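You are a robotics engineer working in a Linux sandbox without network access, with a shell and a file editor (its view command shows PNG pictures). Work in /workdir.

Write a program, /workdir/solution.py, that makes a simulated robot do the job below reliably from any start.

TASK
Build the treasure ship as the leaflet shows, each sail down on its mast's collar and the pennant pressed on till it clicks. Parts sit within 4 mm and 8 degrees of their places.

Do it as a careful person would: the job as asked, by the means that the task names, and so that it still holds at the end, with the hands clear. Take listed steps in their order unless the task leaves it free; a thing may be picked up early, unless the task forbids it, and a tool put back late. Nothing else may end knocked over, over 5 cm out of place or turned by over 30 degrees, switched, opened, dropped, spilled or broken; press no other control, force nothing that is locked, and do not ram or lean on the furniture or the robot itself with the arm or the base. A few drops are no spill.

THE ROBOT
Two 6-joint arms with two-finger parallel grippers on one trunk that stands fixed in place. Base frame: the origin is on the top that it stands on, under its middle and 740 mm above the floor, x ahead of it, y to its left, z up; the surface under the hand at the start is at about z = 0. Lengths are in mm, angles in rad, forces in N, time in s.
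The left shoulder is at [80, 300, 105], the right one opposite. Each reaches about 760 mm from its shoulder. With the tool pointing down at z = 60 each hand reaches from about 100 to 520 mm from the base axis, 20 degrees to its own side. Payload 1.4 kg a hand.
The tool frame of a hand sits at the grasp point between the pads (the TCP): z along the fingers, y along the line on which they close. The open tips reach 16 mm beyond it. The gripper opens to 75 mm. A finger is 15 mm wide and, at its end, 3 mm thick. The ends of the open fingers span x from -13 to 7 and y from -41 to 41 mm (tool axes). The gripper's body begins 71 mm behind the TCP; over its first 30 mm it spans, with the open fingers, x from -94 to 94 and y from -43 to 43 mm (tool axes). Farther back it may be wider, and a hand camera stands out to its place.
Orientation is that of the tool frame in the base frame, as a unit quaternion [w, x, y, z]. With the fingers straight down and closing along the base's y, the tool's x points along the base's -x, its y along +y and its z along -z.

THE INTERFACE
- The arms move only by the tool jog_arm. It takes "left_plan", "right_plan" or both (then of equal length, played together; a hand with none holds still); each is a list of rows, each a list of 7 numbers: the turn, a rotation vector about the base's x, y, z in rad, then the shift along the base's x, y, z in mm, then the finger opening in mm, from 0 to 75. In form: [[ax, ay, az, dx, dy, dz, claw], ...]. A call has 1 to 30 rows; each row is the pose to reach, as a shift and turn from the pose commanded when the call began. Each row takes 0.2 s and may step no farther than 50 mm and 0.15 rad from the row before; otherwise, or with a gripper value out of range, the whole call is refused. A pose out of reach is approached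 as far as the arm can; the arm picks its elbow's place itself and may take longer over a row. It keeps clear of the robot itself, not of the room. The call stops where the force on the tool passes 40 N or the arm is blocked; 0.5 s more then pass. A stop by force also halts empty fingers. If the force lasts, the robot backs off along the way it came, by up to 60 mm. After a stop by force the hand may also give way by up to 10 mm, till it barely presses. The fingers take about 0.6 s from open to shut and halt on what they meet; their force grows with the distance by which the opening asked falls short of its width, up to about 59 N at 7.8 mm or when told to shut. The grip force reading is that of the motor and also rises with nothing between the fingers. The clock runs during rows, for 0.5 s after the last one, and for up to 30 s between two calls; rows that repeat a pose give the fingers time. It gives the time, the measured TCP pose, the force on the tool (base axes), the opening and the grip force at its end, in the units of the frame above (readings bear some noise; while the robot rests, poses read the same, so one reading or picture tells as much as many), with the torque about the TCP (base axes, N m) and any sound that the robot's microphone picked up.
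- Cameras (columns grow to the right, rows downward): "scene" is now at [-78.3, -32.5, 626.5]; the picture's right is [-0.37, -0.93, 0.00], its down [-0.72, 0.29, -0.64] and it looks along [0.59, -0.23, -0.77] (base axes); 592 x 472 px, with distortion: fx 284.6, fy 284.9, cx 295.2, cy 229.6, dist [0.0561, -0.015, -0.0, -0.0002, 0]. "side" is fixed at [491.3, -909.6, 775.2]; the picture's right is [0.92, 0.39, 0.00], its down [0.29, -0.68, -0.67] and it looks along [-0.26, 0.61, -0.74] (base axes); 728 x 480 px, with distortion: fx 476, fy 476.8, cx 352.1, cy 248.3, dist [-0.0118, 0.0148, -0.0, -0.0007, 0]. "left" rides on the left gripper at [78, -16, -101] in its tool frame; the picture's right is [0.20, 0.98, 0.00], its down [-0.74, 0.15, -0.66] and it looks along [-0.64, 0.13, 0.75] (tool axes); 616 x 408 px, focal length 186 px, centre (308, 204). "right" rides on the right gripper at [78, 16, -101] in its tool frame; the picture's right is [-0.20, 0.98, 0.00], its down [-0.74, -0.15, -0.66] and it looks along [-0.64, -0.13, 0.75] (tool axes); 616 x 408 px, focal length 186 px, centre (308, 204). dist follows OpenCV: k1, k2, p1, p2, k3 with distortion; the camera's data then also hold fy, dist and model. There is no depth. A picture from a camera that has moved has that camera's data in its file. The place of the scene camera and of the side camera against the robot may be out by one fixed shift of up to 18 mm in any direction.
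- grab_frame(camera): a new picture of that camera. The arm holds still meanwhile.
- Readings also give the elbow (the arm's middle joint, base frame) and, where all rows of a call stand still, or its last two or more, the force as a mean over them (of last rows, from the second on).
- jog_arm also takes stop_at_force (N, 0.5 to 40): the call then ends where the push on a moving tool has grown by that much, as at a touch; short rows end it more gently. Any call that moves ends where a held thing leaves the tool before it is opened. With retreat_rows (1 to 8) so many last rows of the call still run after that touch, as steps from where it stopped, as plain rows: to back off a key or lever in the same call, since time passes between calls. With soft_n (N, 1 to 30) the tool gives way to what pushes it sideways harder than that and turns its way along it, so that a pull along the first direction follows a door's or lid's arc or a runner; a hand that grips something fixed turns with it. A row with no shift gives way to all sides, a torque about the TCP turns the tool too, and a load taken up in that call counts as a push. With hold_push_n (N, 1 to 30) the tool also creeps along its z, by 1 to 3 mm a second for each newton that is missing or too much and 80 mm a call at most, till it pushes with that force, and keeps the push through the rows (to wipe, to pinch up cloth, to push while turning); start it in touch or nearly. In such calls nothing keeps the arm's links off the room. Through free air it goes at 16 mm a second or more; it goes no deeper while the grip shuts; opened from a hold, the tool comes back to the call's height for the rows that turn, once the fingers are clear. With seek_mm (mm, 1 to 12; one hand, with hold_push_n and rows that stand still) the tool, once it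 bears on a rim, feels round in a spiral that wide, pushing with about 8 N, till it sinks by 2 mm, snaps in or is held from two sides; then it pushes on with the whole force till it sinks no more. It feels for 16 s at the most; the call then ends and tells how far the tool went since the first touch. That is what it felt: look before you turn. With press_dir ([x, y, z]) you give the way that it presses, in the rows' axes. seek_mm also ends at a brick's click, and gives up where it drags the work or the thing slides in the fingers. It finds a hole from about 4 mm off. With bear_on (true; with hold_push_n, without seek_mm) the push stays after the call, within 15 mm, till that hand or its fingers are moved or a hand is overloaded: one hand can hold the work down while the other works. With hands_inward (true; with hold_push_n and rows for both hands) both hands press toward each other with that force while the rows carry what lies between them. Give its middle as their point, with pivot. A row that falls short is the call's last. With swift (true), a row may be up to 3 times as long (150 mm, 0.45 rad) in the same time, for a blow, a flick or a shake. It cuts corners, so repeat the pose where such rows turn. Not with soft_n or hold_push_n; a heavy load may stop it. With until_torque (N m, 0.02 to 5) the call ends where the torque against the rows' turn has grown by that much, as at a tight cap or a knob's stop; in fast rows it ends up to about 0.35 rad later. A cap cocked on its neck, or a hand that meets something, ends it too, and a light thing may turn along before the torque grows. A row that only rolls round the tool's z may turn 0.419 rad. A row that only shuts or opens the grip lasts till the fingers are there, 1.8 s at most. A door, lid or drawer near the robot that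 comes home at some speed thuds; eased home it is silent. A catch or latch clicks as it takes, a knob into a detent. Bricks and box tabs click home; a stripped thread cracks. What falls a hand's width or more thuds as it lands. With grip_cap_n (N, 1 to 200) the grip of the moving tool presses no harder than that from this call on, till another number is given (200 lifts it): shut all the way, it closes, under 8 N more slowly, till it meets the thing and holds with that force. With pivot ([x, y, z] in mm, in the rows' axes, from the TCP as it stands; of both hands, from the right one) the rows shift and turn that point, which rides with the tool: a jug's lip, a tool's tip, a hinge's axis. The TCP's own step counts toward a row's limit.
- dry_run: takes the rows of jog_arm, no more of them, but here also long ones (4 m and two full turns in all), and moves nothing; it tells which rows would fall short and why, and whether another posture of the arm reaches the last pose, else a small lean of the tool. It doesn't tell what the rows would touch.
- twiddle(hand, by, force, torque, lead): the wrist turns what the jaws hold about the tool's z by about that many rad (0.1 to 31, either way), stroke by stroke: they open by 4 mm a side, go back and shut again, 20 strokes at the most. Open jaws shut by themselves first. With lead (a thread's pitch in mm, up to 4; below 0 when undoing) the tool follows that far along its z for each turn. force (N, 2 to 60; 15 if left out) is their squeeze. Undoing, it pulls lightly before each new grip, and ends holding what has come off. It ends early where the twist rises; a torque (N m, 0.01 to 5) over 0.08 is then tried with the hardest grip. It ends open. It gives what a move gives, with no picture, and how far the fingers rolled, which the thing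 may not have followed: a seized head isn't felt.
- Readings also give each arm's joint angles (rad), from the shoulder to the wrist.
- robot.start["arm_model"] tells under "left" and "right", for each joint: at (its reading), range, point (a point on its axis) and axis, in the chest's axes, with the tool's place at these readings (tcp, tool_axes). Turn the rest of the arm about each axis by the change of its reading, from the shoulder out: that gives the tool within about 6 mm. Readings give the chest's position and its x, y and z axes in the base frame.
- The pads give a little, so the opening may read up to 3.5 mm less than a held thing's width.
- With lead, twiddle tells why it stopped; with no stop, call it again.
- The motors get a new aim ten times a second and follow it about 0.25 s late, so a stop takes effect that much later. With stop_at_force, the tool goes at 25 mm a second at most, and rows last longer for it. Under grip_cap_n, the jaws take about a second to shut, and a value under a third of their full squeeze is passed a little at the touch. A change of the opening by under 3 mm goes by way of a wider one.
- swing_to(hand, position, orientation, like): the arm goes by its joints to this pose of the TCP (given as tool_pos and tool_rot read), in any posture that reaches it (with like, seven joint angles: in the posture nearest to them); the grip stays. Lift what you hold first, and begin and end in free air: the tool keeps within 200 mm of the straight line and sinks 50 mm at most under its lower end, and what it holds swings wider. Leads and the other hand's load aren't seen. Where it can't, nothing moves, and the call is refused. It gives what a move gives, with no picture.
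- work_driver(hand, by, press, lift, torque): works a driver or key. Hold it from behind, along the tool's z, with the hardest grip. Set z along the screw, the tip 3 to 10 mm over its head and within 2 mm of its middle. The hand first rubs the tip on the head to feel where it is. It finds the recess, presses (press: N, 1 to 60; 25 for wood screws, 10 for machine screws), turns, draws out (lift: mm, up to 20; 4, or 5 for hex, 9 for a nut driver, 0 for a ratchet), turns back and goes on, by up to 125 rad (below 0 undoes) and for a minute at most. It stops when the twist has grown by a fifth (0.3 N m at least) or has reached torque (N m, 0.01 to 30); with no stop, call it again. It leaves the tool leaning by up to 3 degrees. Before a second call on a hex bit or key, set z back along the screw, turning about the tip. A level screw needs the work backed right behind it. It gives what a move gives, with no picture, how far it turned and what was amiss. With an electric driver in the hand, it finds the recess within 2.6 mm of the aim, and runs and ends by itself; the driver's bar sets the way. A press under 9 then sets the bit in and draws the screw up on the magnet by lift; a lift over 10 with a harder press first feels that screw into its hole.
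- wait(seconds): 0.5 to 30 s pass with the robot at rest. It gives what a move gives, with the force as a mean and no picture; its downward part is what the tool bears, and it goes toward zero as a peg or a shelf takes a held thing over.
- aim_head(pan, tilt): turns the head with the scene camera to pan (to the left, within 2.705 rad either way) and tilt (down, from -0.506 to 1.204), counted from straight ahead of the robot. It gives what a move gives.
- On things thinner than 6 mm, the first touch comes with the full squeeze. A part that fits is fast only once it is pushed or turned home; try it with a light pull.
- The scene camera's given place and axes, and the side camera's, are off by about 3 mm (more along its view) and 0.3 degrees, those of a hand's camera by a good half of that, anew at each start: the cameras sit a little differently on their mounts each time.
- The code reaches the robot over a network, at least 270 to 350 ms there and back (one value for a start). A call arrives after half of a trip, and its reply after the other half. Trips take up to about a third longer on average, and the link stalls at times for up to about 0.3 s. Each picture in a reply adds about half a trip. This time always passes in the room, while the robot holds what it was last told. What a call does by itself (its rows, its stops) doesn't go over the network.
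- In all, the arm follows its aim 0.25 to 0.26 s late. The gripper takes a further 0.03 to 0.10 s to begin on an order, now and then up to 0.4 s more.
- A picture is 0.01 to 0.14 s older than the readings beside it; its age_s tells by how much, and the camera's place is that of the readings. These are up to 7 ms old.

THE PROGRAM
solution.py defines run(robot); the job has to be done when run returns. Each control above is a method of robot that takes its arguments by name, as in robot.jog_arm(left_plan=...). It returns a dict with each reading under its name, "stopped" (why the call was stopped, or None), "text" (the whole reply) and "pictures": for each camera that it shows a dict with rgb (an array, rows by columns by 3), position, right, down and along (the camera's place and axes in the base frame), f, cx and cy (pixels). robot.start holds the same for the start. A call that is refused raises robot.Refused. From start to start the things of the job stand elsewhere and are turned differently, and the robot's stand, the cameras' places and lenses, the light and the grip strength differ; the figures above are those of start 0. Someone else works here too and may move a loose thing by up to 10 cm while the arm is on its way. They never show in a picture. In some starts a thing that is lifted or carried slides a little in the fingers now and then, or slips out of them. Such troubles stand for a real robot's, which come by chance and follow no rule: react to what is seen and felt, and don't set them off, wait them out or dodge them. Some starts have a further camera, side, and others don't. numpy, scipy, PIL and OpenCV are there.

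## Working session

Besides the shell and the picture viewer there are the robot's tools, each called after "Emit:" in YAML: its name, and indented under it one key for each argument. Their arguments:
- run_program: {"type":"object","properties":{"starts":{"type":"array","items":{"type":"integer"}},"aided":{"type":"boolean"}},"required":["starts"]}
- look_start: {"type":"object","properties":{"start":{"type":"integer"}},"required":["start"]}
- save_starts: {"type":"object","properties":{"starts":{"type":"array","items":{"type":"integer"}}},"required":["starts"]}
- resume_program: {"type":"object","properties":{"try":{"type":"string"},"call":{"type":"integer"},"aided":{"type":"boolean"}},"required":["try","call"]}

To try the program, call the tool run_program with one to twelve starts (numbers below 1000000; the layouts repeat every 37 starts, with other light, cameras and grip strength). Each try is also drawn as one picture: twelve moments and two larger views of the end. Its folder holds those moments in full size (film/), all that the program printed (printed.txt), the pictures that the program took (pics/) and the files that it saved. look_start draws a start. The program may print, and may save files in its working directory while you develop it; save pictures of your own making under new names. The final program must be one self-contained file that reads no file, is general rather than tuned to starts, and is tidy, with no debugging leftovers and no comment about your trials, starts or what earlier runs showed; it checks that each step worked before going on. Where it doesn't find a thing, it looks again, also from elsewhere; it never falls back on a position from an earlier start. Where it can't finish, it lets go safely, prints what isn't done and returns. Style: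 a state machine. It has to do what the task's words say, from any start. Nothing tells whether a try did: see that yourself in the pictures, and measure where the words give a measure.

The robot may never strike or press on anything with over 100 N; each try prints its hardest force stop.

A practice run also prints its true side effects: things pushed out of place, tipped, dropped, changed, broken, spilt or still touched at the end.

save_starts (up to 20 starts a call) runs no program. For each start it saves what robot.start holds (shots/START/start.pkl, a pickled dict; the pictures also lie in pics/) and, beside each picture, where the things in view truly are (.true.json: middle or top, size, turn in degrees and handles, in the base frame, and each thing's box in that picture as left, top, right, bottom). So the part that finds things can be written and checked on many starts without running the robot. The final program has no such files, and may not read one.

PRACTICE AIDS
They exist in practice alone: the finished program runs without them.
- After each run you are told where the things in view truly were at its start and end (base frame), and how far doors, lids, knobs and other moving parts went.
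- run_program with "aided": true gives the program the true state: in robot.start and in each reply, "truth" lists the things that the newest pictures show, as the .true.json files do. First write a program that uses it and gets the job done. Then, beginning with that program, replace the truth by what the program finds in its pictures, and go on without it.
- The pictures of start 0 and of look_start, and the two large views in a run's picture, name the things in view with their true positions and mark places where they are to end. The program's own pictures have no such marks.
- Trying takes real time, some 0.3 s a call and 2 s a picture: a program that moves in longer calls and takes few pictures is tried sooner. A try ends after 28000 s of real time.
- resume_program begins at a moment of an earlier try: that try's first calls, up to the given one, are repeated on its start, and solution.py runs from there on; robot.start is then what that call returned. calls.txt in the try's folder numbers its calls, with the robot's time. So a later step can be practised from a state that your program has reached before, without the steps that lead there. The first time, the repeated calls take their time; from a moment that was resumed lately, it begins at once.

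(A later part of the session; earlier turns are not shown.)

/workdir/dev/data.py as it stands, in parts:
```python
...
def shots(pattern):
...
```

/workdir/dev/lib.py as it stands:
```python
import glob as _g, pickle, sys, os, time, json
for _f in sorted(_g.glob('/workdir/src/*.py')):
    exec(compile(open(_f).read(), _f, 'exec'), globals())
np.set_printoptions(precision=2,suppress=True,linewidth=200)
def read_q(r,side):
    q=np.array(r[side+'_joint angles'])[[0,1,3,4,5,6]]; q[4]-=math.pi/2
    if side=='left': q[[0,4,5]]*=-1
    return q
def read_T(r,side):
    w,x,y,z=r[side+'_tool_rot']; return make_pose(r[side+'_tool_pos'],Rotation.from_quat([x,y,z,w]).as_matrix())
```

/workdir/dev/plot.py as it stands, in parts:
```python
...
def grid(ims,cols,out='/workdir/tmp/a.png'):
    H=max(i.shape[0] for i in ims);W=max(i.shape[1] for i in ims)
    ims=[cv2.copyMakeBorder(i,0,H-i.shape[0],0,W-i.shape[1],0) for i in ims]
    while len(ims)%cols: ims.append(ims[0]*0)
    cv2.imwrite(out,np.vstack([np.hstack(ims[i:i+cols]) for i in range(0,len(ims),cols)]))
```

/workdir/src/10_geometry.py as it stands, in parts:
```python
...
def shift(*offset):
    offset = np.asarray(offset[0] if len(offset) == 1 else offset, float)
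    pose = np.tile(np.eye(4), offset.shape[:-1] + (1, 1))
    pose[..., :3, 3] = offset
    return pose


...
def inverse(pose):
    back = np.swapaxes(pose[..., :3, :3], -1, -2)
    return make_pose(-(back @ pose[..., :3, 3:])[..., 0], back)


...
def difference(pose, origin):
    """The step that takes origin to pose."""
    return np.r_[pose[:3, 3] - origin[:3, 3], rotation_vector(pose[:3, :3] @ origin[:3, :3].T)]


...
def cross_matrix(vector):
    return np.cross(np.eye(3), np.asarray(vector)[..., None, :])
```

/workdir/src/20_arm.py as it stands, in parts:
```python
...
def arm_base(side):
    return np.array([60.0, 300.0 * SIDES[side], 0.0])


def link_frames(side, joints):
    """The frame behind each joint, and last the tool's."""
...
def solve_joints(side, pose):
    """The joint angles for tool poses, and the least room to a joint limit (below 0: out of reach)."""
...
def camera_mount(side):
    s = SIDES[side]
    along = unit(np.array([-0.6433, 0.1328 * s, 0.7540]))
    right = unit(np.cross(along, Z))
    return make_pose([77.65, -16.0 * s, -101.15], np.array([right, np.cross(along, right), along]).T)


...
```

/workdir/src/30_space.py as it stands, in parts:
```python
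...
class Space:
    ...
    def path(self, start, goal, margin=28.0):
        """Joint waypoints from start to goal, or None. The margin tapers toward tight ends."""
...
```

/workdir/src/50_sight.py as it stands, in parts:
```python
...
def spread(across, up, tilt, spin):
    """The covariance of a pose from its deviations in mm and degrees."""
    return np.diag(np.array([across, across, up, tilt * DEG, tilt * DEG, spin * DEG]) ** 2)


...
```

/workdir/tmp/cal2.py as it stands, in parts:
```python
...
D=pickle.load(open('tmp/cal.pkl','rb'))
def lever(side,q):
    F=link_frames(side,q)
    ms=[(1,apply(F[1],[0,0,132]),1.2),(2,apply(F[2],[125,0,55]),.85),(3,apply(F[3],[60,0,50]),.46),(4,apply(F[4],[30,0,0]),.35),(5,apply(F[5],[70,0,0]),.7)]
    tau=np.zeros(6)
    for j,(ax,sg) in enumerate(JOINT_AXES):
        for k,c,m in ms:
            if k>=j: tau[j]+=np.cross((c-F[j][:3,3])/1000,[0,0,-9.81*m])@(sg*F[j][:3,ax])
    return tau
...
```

```bash
cd /workdir; cat > tmp/cal3.py <<'E'
import sys; sys.path.insert(0,'/workdir/dev')
from lib import *
exec(open('tmp/cal2.py').read().split('for run in')[0])
def feats(d):
    h=d['cam'];q=solve_joints(h,d['C']@inverse(camera_mount(h)))[0];tau=lever(h,q);F=link_frames(h,q);c=d['C'][:3,3]
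    def frame(f):
        R=f[:3,:3];return np.block([[R,-cross_matrix(c-f[:3,3])@R*DEG],[np.zeros((3,3)),R*DEG]])
    J=np.array([sg*frame(f)[:,3+ax] for f,(ax,sg) in zip(F,JOINT_AXES)]).T
    d['j']=q;d['tau']=tau;d['J']=J
    hc=d['hull'][:3,3]+[0,0,38]
    g=F[-1][:3,:3].T@Z
    return dict(off=J*2.5,mount=frame(d['C'])*[2,2,2,.3,.3,.3],flex=J*tau*[1,1,1,2,4,4],scale=J*(q-[0,.5,1.5,.5,0,0]),sin=np.c_[J*np.sin(q),J*np.cos(q)],sin2=np.c_[J*np.sin(2*q),J*np.cos(2*q)]*.5,
      lash=J*np.tanh(tau/.03)*.5,links=np.hstack([frame(f)[:,:3]*2 for f in F[:6]]),tilts=np.hstack([frame(f)[:,3:]*.5 for f in F[:6]]),base=frame(shift(arm_base(h)))*[3,3,3,.5,.5,.5],
      size=np.r_[(c-hc)*.01,0,0,0][:,None],foc=np.r_[d['C'][:3,2]*((c-hc)@d['C'][:3,2])*.01,0,0,0][:,None],
      hull=frame(d['hull'])[:,[0,1,5]]*.3)
for d in D:
    if d['cam']!='scene': d['F']=feats(d)
def fit(keys,show=False):
    tot=0;EE=[]
    for run in sorted({d['run'] for d in D}):
      for h in SIDES:
        S=[d for d in D if d['run']==run and d['cam']==h and d['q']>.55]
        W=[np.linalg.cholesky(np.linalg.inv(np.linalg.inv(d['info'])+spread(.3,.3,.05,.05))).T for d in S]
        A0=[np.hstack([d['F'][k] for k in keys]) for d in S];b0=[difference(d['C2'],d['C']) for d in S]
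        A=np.vstack([w@a for w,a in zip(W,A0)]);b=np.concatenate([w@e for w,e in zip(W,b0)])
        H=A.T@A+np.eye(A.shape[1]);x=np.linalg.solve(H,A.T@b)
        tot+=((A@x-b)**2).sum()+x@x+np.linalg.slogdet(H)[1]
        for d,a,e in zip(S,A0,b0):
            r=e-a@x;d['res']=r;hc=d['hull'][:3,3]+[0,0,38];d['resh']=r[:3]+np.cross(r[3:],hc-d['C'][:3,3]);EE.append(np.r_[r[:3],r[3:]/DEG,d['resh']])
        if show:
            i=0
            for k in keys: n=S[0]['F'][k].shape[1];print(k,x[i:i+n],end=' ') if k in show else 0;i+=n
            print()
    print(keys[3:],round(tot),np.sqrt((np.array(EE)**2).mean(0)))
    return tot
if __name__=='__main__':
  cur=['off','mount','hull'];fit(cur)
  for r in range(3):
    sc={k:fit(cur+[k]) for k in D[10]['F'] if k not in cur};cur.append(min(sc,key=sc.get));print()
E
python tmp/cal3.py
```

```text
[] 6692 [1.52 1.47 1.95 0.42 0.46 0.21 1.01 0.74 1.08]
['flex'] 6319 [1.44 1.46 1.88 0.41 0.43 0.21 0.98 0.77 0.99]
['scale'] 5814 [1.38 1.37 1.88 0.42 0.46 0.21 0.9  0.67 0.93]
['sin'] 5660 [1.34 1.38 1.85 0.42 0.44 0.21 0.84 0.68 0.92]
['sin2'] 5610 [1.32 1.37 1.85 0.42 0.43 0.21 0.84 0.67 0.92]
['lash'] 6691 [1.53 1.47 1.94 0.42 0.46 0.21 1.   0.75 1.07]
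['links'] 5170 [1.25 1.36 1.57 0.37 0.42 0.21 0.81 0.65 0.78]
['tilts'] 5466 [1.29 1.46 1.81 0.39 0.37 0.19 0.82 0.76 1.07]
['base'] 4609 [1.15 1.38 1.64 0.34 0.34 0.2  0.85 0.77 0.83]
['size'] 6102 [1.5  1.32 1.92 0.41 0.49 0.21 0.89 0.67 1.  ]
['foc'] 6053 [1.44 1.47 1.88 0.42 0.44 0.21 0.85 0.67 1.02]

['base', 'flex'] 4554 [1.16 1.34 1.63 0.33 0.35 0.19 0.84 0.76 0.8 ]
['base', 'scale'] 3973 [1.09 1.27 1.52 0.34 0.35 0.2  0.71 0.62 0.69]
['base', 'sin'] 3906 [1.08 1.27 1.5  0.34 0.35 0.19 0.68 0.59 0.67]
['base', 'sin2'] 3935 [1.08 1.27 1.51 0.34 0.35 0.19 0.68 0.59 0.67]
['base', 'lash'] 4603 [1.16 1.37 1.63 0.33 0.33 0.2  0.85 0.77 0.83]
['base', 'links'] 3717 [1.01 1.2  1.47 0.33 0.34 0.2  0.69 0.6  0.63]
['base', 'tilts'] 4371 [1.09 1.31 1.64 0.33 0.33 0.18 0.77 0.72 0.84]
['base', 'size'] 3803 [1.03 1.19 1.53 0.34 0.33 0.2  0.71 0.61 0.71]
['base', 'foc'] 4076 [1.19 1.33 1.55 0.34 0.33 0.2  0.75 0.66 0.74]

['base', 'links', 'flex'] 3687 [1.   1.15 1.46 0.32 0.33 0.19 0.68 0.59 0.61]
['base', 'links', 'scale'] 3714 [0.98 1.14 1.46 0.32 0.33 0.18 0.68 0.58 0.61]
['base', 'links', 'sin'] 3683 [0.99 1.14 1.43 0.32 0.33 0.18 0.66 0.57 0.59]
['base', 'links', 'sin2'] 3683 [0.98 1.14 1.43 0.32 0.33 0.18 0.65 0.56 0.59]
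['base', 'links', 'lash'] 3677 [1.   1.19 1.46 0.32 0.33 0.19 0.69 0.6  0.62]
['base', 'links', 'tilts'] 3638 [0.98 1.18 1.45 0.32 0.32 0.18 0.65 0.59 0.63]
['base', 'links', 'size'] 3686 [1.01 1.19 1.46 0.33 0.34 0.2  0.69 0.6  0.62]
['base', 'links', 'foc'] 3623 [1.07 1.2  1.45 0.33 0.34 0.2  0.68 0.56 0.61]
```

```bash
cd /workdir; cat > tmp/cal4.py <<'E'
exec(open('tmp/cal3.py').read().split('if __name')[0])
fit(['off','mount','hull','base','size','foc','flex'],show=['off','mount','base','size','foc'])
for d in [d for d in D if d['run']=='011_start14' and d['cam']=='left' and 'res' in d][:28]:
    print(d['i'],'%.2f'%d['q'],d['j'],d['res'][3:]/DEG,d['resh'])
E
python tmp/cal4.py
```

```text
off [-0.12 -0.2  -0.24 -0.3  -0.32  0.33] mount [-0.05  0.44  3.17 -0.36  0.25  0.22] base [-0.32 -0.91 -1.25  0.35 -1.3  -0.02] size [1.4] foc [0.04] 
off [-0.23 -0.32 -0.15  0.36 -0.25 -0.41] mount [ 0.68 -0.59  0.58 -0.71  0.3  -0.09] base [ 1.85  0.07  0.07 -1.36 -0.32 -0.05] size [1.09] foc [1.52] 
off [-0.16 -0.2   0.13 -0.39 -0.75 -0.41] mount [ 0.26  0.53 -2.22  0.    0.16 -0.  ] base [ 0.33 -0.49 -1.27  0.17 -1.94 -0.03] size [1.26] foc [0.14] 
off [-0.12 -0.06  0.3  -0.35 -0.05  0.65] mount [-0.31 -0.   -0.51 -0.41 -0.13  0.11] base [ 0.47  0.27 -1.01  0.46 -2.6  -0.02] size [1.52] foc [0.07] 
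off [ 0.05 -0.09 -0.5   0.74 -0.01  1.11] mount [ 0.26 -0.47  0.7   0.07 -0.2  -0.11] base [ 2.01 -1.22 -2.26  0.58 -1.82  0.01] size [1.36] foc [0.27] 
off [-0.56 -0.1   0.26  0.73 -1.1   1.68] mount [ 0.12  0.84  1.49 -0.55 -0.1   0.18] base [ 2.25 -1.57 -1.69 -1.87 -1.67 -0.11] size [1.31] foc [1.88] 
['base', 'size', 'foc', 'flex'] 3595 [1.06 1.14 1.47 0.32 0.33 0.19 0.68 0.57 0.63]
17 0.66 [-0.95  0.28  1.6   0.8   0.02 -0.08] [ 0.01 -0.15  0.02] [-0.38  0.15 -0.03]
19 0.66 [-0.95  0.29  1.59  0.8   0.02 -0.09] [ 0.01 -0.18  0.12] [-0.51 -0.04 -0.43]
21 0.67 [-0.85  0.5   1.28  1.38 -0.12  1.3 ] [-0.27  0.36  0.02] [ 0.04 -1.17  0.3 ]
23 0.65 [-0.79  0.26  1.58  1.28  0.17  1.45] [-0.03 -0.06 -0.06] [-0.4  -0.09 -0.5 ]
25 0.60 [-0.82  0.19  1.61  1.25 -0.16 -0.95] [-0.21  0.1  -0.07] [ 0.13 -0.08 -0.32]
27 0.61 [-0.82  0.18  1.62  1.24 -0.17 -0.96] [-0.21  0.05 -0.18] [-0.56 -0.38 -0.12]
29 0.70 [-0.71  0.65  0.94  1.33  0.19  0.83] [0.2  0.01 0.03] [-0.32 -0.45  0.18]
31 0.73 [-0.7   0.35  1.44  1.02  0.2   0.4 ] [ 0.13  0.29 -0.13] [-0.73 -0.25  0.17]
33 0.73 [-0.64  0.24  1.63  0.91  0.32  0.02] [ 0.07 -0.22 -0.18] [-0.98 -0.61 -0.37]
35 0.73 [-0.64  0.23  1.64  0.9   0.32  0.01] [ 0.02 -0.13  0.08] [ 0.37  0.54 -0.14]
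37 0.62 [-0.97  0.39  1.31  1.39  0.03  0.51] [-0.05 -0.46  0.  ] [ 0.01  0.6  -0.02]
39 0.63 [-1.08  0.17  1.56  1.17 -0.42 -1.16] [-0.12  0.28 -0.22] [ 0.07  0.28 -0.  ]
41 0.68 [-1.05  0.17  1.57  0.98 -0.05 -0.26] [ 0.12 -0.04 -0.07] [-0.59 -0.58 -0.13]
43 0.70 [-1.04  0.18  1.57  0.97 -0.04 -0.25] [-0.06  0.02 -0.02] [ 0.25  0.38 -0.45]
45 0.67 [-0.68  0.34  1.38  1.36  0.3   1.51] [-0.44  0.44  0.18] [-0.16 -0.38 -0.27]
47 0.65 [-0.96 -0.14  1.88  0.75  0.03 -0.03] [0.1  0.26 0.14] [0.11 0.5  0.2 ]
49 0.67 [-0.64  0.48  1.26  1.19  0.21  0.73] [ 0.16  0.12 -0.01] [0.41 0.57 0.73]
51 0.66 [-0.64  0.5   1.24  1.2   0.21  0.73] [0.15 0.2  0.08] [0.62 0.93 0.61]
53 0.77 [-0.65  0.36  1.37  1.13  0.31  0.01] [ 0.15 -0.04  0.17] [0.79 0.77 0.14]
55 0.68 [-0.89  0.34  1.33  1.19 -0.07  0.05] [-0.22 -0.6  -0.01] [ 0.16 -0.15 -0.47]
57 0.74 [-0.47  0.31  1.48  1.23  0.12  0.21] [ 0.03 -0.34 -0.04] [-0.15 -0.23 -0.36]
59 0.73 [-0.47  0.3   1.47  1.24  0.13  0.21] [-0.01 -0.22  0.02] [0.12 0.23 0.04]
61 0.61 [-0.88  0.19  1.68  0.85 -0.25 -1.08] [-0.19 -0.18 -0.07] [ 0.43 -0.44  0.05]
63 0.60 [-0.75 -0.08  1.72  1.1   0.09 -0.15] [ 0.05  0.02 -0.08] [-0.22 -0.57 -0.03]
65 0.63 [-0.76 -0.19  2.26  0.17  0.16 -0.86] [ 0.12 -0.33  0.19] [ 1.35  0.75 -0.12]
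67 0.62 [-0.76 -0.2   2.27  0.15  0.17 -0.86] [ 0.06 -0.3   0.08] [ 0.63  0.26 -0.01]
69 0.74 [-0.95  0.34  1.37  1.29  0.01  0.66] [0.29 0.29 0.24] [0.01 0.86 0.72]
71 0.67 [-0.82  0.55  1.1   1.3   0.27  1.28] [-0.47  0.86  0.19] [-0.56 -1.11 -0.69]
```

```bash
cd /workdir; cat > tmp/f.py <<'E'
import sys; sys.path.insert(0,'/workdir/dev')
from data import *
S=[s for s in shots('010*') if s['what']=='fingers']
print([(s['run'][9:],s['cam'],s['last'][s['cam']+'_grip_width']) for s in S])
ims=[]
for s in [S[4],S[6]]:
    im=s['p']['rgb'][160:,130:530,::-1];im=cv2.resize(im,None,fx=2.5,fy=2.5,interpolation=cv2.INTER_CUBIC);ims.append((255*(im/255.)**.5).astype(np.uint8))
grid(ims,1)
E
python tmp/f.py
```

```text
[('14', 'left', 75.1), ('14', 'left', 40.1), ('14', 'left', 20.0), ('14', 'left', 0.4), ('14', 'right', 74.8), ('14', 'right', 40.1), ('14', 'right', 20.2), ('14', 'right', 0.0), ('20', 'left', 74.9), ('20', 'left', 40.2), ('20', 'left', 19.8), ('20', 'left', 0.1), ('20', 'right', 75.0), ('20', 'right', 39.8), ('20', 'right', 20.0), ('20', 'right', 0.0), ('4', 'left', 75.0), ('4', 'left', 40.0), ('4', 'left', 20.1), ('4', 'left', 0.0), ('4', 'right', 75.2), ('4', 'right', 40.2), ('4', 'right', 19.9), ('4', 'right', 0.0)]
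```

View /workdir/tmp/a.png

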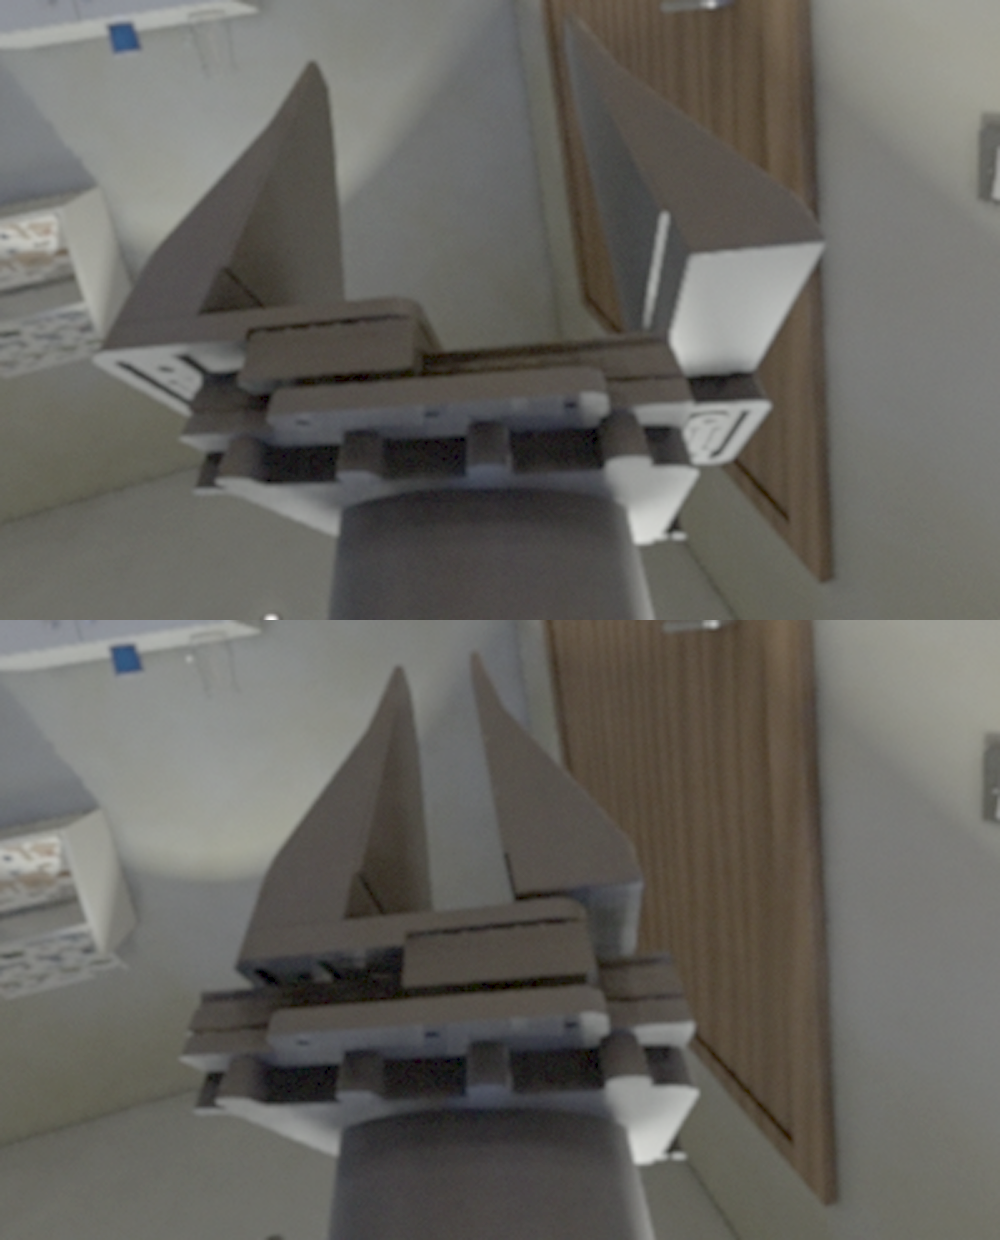

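```bash
cd /workdir; sed -i "s|      hull=frame|      dz=frame(d['hull'])[:,[2]]*3,tilt=frame(d['hull'])[:,[3,4]],hull=frame|" tmp/cal3.py; cat > tmp/cal4.py <<'E'
exec(open('tmp/cal3.py').read().split('if __name')[0])
cur=['off','mount','hull','size','dz']
fit(cur,show=['off','mount','hull','size','dz'])
for k in D[10]['F']:
    if k not in cur: fit(cur+[k])
fit(cur+['flex','foc'],show=['flex','size','dz','foc'])
fit(cur+['tilt','foc'],show=['tilt','size','dz','foc'])
E
python tmp/cal4.py
```

```text
off [-0.37  0.    0.04 -0.29 -0.43  0.35] mount [-0.22  1.21  2.27 -0.08  0.5   0.51] hull [0.82 0.12 2.59] size [1.31] dz [-1.36] 
off [-0.38  0.2   0.39  0.09 -0.16 -0.43] mount [ 0.75  0.36 -1.94 -0.21  0.14 -0.29] hull [-3.93  4.64  2.22] size [0.78] dz [0.74] 
off [-0.32 -0.18  0.27 -0.33 -0.93 -0.36] mount [-0.09  0.99 -3.24 -0.31  0.58  0.53] hull [ 0.42 -1.79  0.81] size [1.07] dz [-1.84] 
off [-0.   -0.16  0.21 -0.27  0.12  0.65] mount [-0.35  0.53 -1.86 -0.65 -0.16  0.08] hull [-3.5  -2.18 -0.6 ] size [1.17] dz [-1.71] 
off [-0.02  0.13 -0.18  0.62 -0.21  1.15] mount [ 0.08  0.41 -0.5   0.63  0.14  0.28] hull [ 6.59  9.8  -0.15] size [0.89] dz [-1.6] 
off [-0.84  0.3   0.03  0.8  -0.89  1.63] mount [ 0.3   1.41 -1.06 -0.86 -0.23 -0.06] hull [-0.51  0.99  4.27] size [1.44] dz [-1.62] 
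['size', 'dz'] 5898 [1.39 1.39 1.88 0.42 0.47 0.21 0.8  0.68 1.  ]
['size', 'dz', 'flex'] 5419 [1.26 1.37 1.82 0.41 0.44 0.2  0.78 0.72 0.89]
['size', 'dz', 'scale'] 5400 [1.27 1.38 1.84 0.42 0.44 0.2  0.77 0.67 0.91]
['size', 'dz', 'sin'] 5292 [1.24 1.38 1.83 0.42 0.43 0.19 0.74 0.67 0.9 ]
['size', 'dz', 'sin2'] 5259 [1.23 1.37 1.82 0.42 0.42 0.19 0.74 0.67 0.9 ]
['size', 'dz', 'lash'] 5915 [1.39 1.39 1.88 0.42 0.46 0.21 0.8  0.69 1.  ]
['size', 'dz', 'links'] 4873 [1.21 1.3  1.56 0.37 0.42 0.21 0.76 0.63 0.77]
['size', 'dz', 'tilts'] 4757 [1.23 1.31 1.73 0.38 0.38 0.19 0.71 0.61 0.99]
['size', 'dz', 'base'] 3795 [1.03 1.19 1.53 0.34 0.33 0.2  0.7  0.61 0.71]
['size', 'dz', 'foc'] 5685 [1.37 1.39 1.84 0.42 0.46 0.21 0.76 0.65 0.98]
['size', 'dz', 'tilt'] 4056 [1.04 1.21 1.55 0.34 0.33 0.2  0.72 0.63 0.73]
size [1.31] dz [-0.89] flex [ 0.    0.03  0.22  0.03  0.17 -0.  ] foc [0.23] 
size [0.44] dz [1.65] flex [ 0.   -0.03  0.37  0.02  0.3  -0.  ] foc [1.97] 
size [1.06] dz [-2.23] flex [ 0.    0.01  0.25 -0.16 -0.19 -0.  ] foc [0.51] 
size [1.34] dz [-1.28] flex [ 0.    0.11 -0.01  0.13  0.12  0.  ] foc [0.16] 
size [0.67] dz [-0.55] flex [ 0.   -0.07  0.36 -0.01  0.01 -0.  ] foc [1.12] 
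size [1.07] dz [-0.6] flex [0.   0.01 0.01 0.23 0.1  0.  ] foc [2.41] 
['size', 'dz', 'flex', 'foc'] 5267 [1.28 1.36 1.79 0.41 0.44 0.2  0.74 0.67 0.88]
size [1.14] dz [-1.03] tilt [0.56 0.25] foc [0.49] 
size [0.6] dz [-1.47] tilt [-0.4  -1.24] foc [2.01] 
size [0.89] dz [-0.24] tilt [-0.12 -0.92] foc [0.55] 
size [1.14] dz [0.46] tilt [-0.27 -1.23] foc [0.42] 
size [0.47] dz [-2.54] tilt [0.05 1.11] foc [1.45] 
size [1.04] dz [-1.67] tilt [ 1.07 -0.67] foc [2.16] 
['size', 'dz', 'tilt', 'foc'] 3890 [1.11 1.22 1.52 0.34 0.33 0.2  0.7  0.59 0.7 ]
```

```bash
cd /workdir; cat > tmp/cal4.py <<'E'
exec(open('tmp/cal3.py').read().split('if __name')[0])
import io,contextlib
K=[]
for d in D:
    if 'F' in d:
        for k in('tilts','links','base','tilt','flex','sin','sin2','lash','scale','foc','dz','hull'):
            for i in range(d['F'][k].shape[1]): d['F'][k+'_%d'%i]=d['F'][k][:,[i]]*4
K=[k for k in D[10]['F'] if '_' in k]
cur=['off','mount','hull','size']
for r in range(4):
    with contextlib.redirect_stdout(io.StringIO()): sc={k:fit(cur+[k]) for k in K if k not in cur}
    o=sorted(sc,key=sc.get);print([(k,round(sc[k])) for k in o[:7]]);cur.append(o[0])
fit(cur,show=cur[1:])
E
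python tmp/cal4.py
```

```text
[('base_4', 4589), ('base_3', 4668), ('tilt_1', 4836), ('tilt_0', 5020), ('tilts_0', 5364), ('links_6', 5713), ('links_8', 5718)]
[('links_6', 4196), ('links_8', 4203), ('tilts_1', 4261), ('base_0', 4272), ('base_3', 4276), ('links_0', 4291), ('sin2_2', 4296)]
[('foc_0', 3904), ('links_2', 3986), ('base_2', 3989), ('dz_0', 3989), ('tilt_0', 4027), ('base_3', 4099), ('tilt_1', 4123)]
[('base_3', 3816), ('links_2', 3821), ('base_2', 3825), ('dz_0', 3825), ('tilt_0', 3837), ('tilt_1', 3847), ('tilts_11', 3876)]
mount [-0.02  0.71  3.38 -0.22  0.34  0.27] hull [-1.08 -1.09  1.69] size [0.88] base_4 [-0.27] links_6 [0.04] foc_0 [0.27] base_3 [0.14] 
mount [ 0.52  0.09 -0.06 -0.38  0.42  0.08] hull [-0.69  1.28  2.58] size [0.51] base_4 [0.05] links_6 [0.3] foc_0 [0.48] base_3 [-0.55] 
mount [ 0.3   0.54 -1.84  0.08  0.25  0.05] hull [-0.22  0.8  -0.21] size [0.64] base_4 [-0.47] links_6 [0.07] foc_0 [0.27] base_3 [0.08] 
mount [-0.33  0.91 -1.08 -0.16 -0.18  0.08] hull [-0.12 -0.17  0.44] size [1.] base_4 [-0.52] links_6 [-0.23] foc_0 [0.23] base_3 [-0.05] 
mount [ 0.18 -0.59  1.33  0.42  0.14  0.2 ] hull [ 0.36  0.92 -1.53] size [-0.22] base_4 [-0.4] links_6 [0.6] foc_0 [0.5] base_3 [0.19] 
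mount [ 0.03  1.04  1.73 -0.3  -0.    0.31] hull [1.29 0.12 5.38] size [0.75] base_4 [-0.42] links_6 [0.01] foc_0 [0.69] base_3 [-0.44] 
['size', 'base_4', 'links_6', 'foc_0', 'base_3'] 3816 [1.11 1.22 1.5  0.34 0.33 0.2  0.72 0.61 0.66]
```

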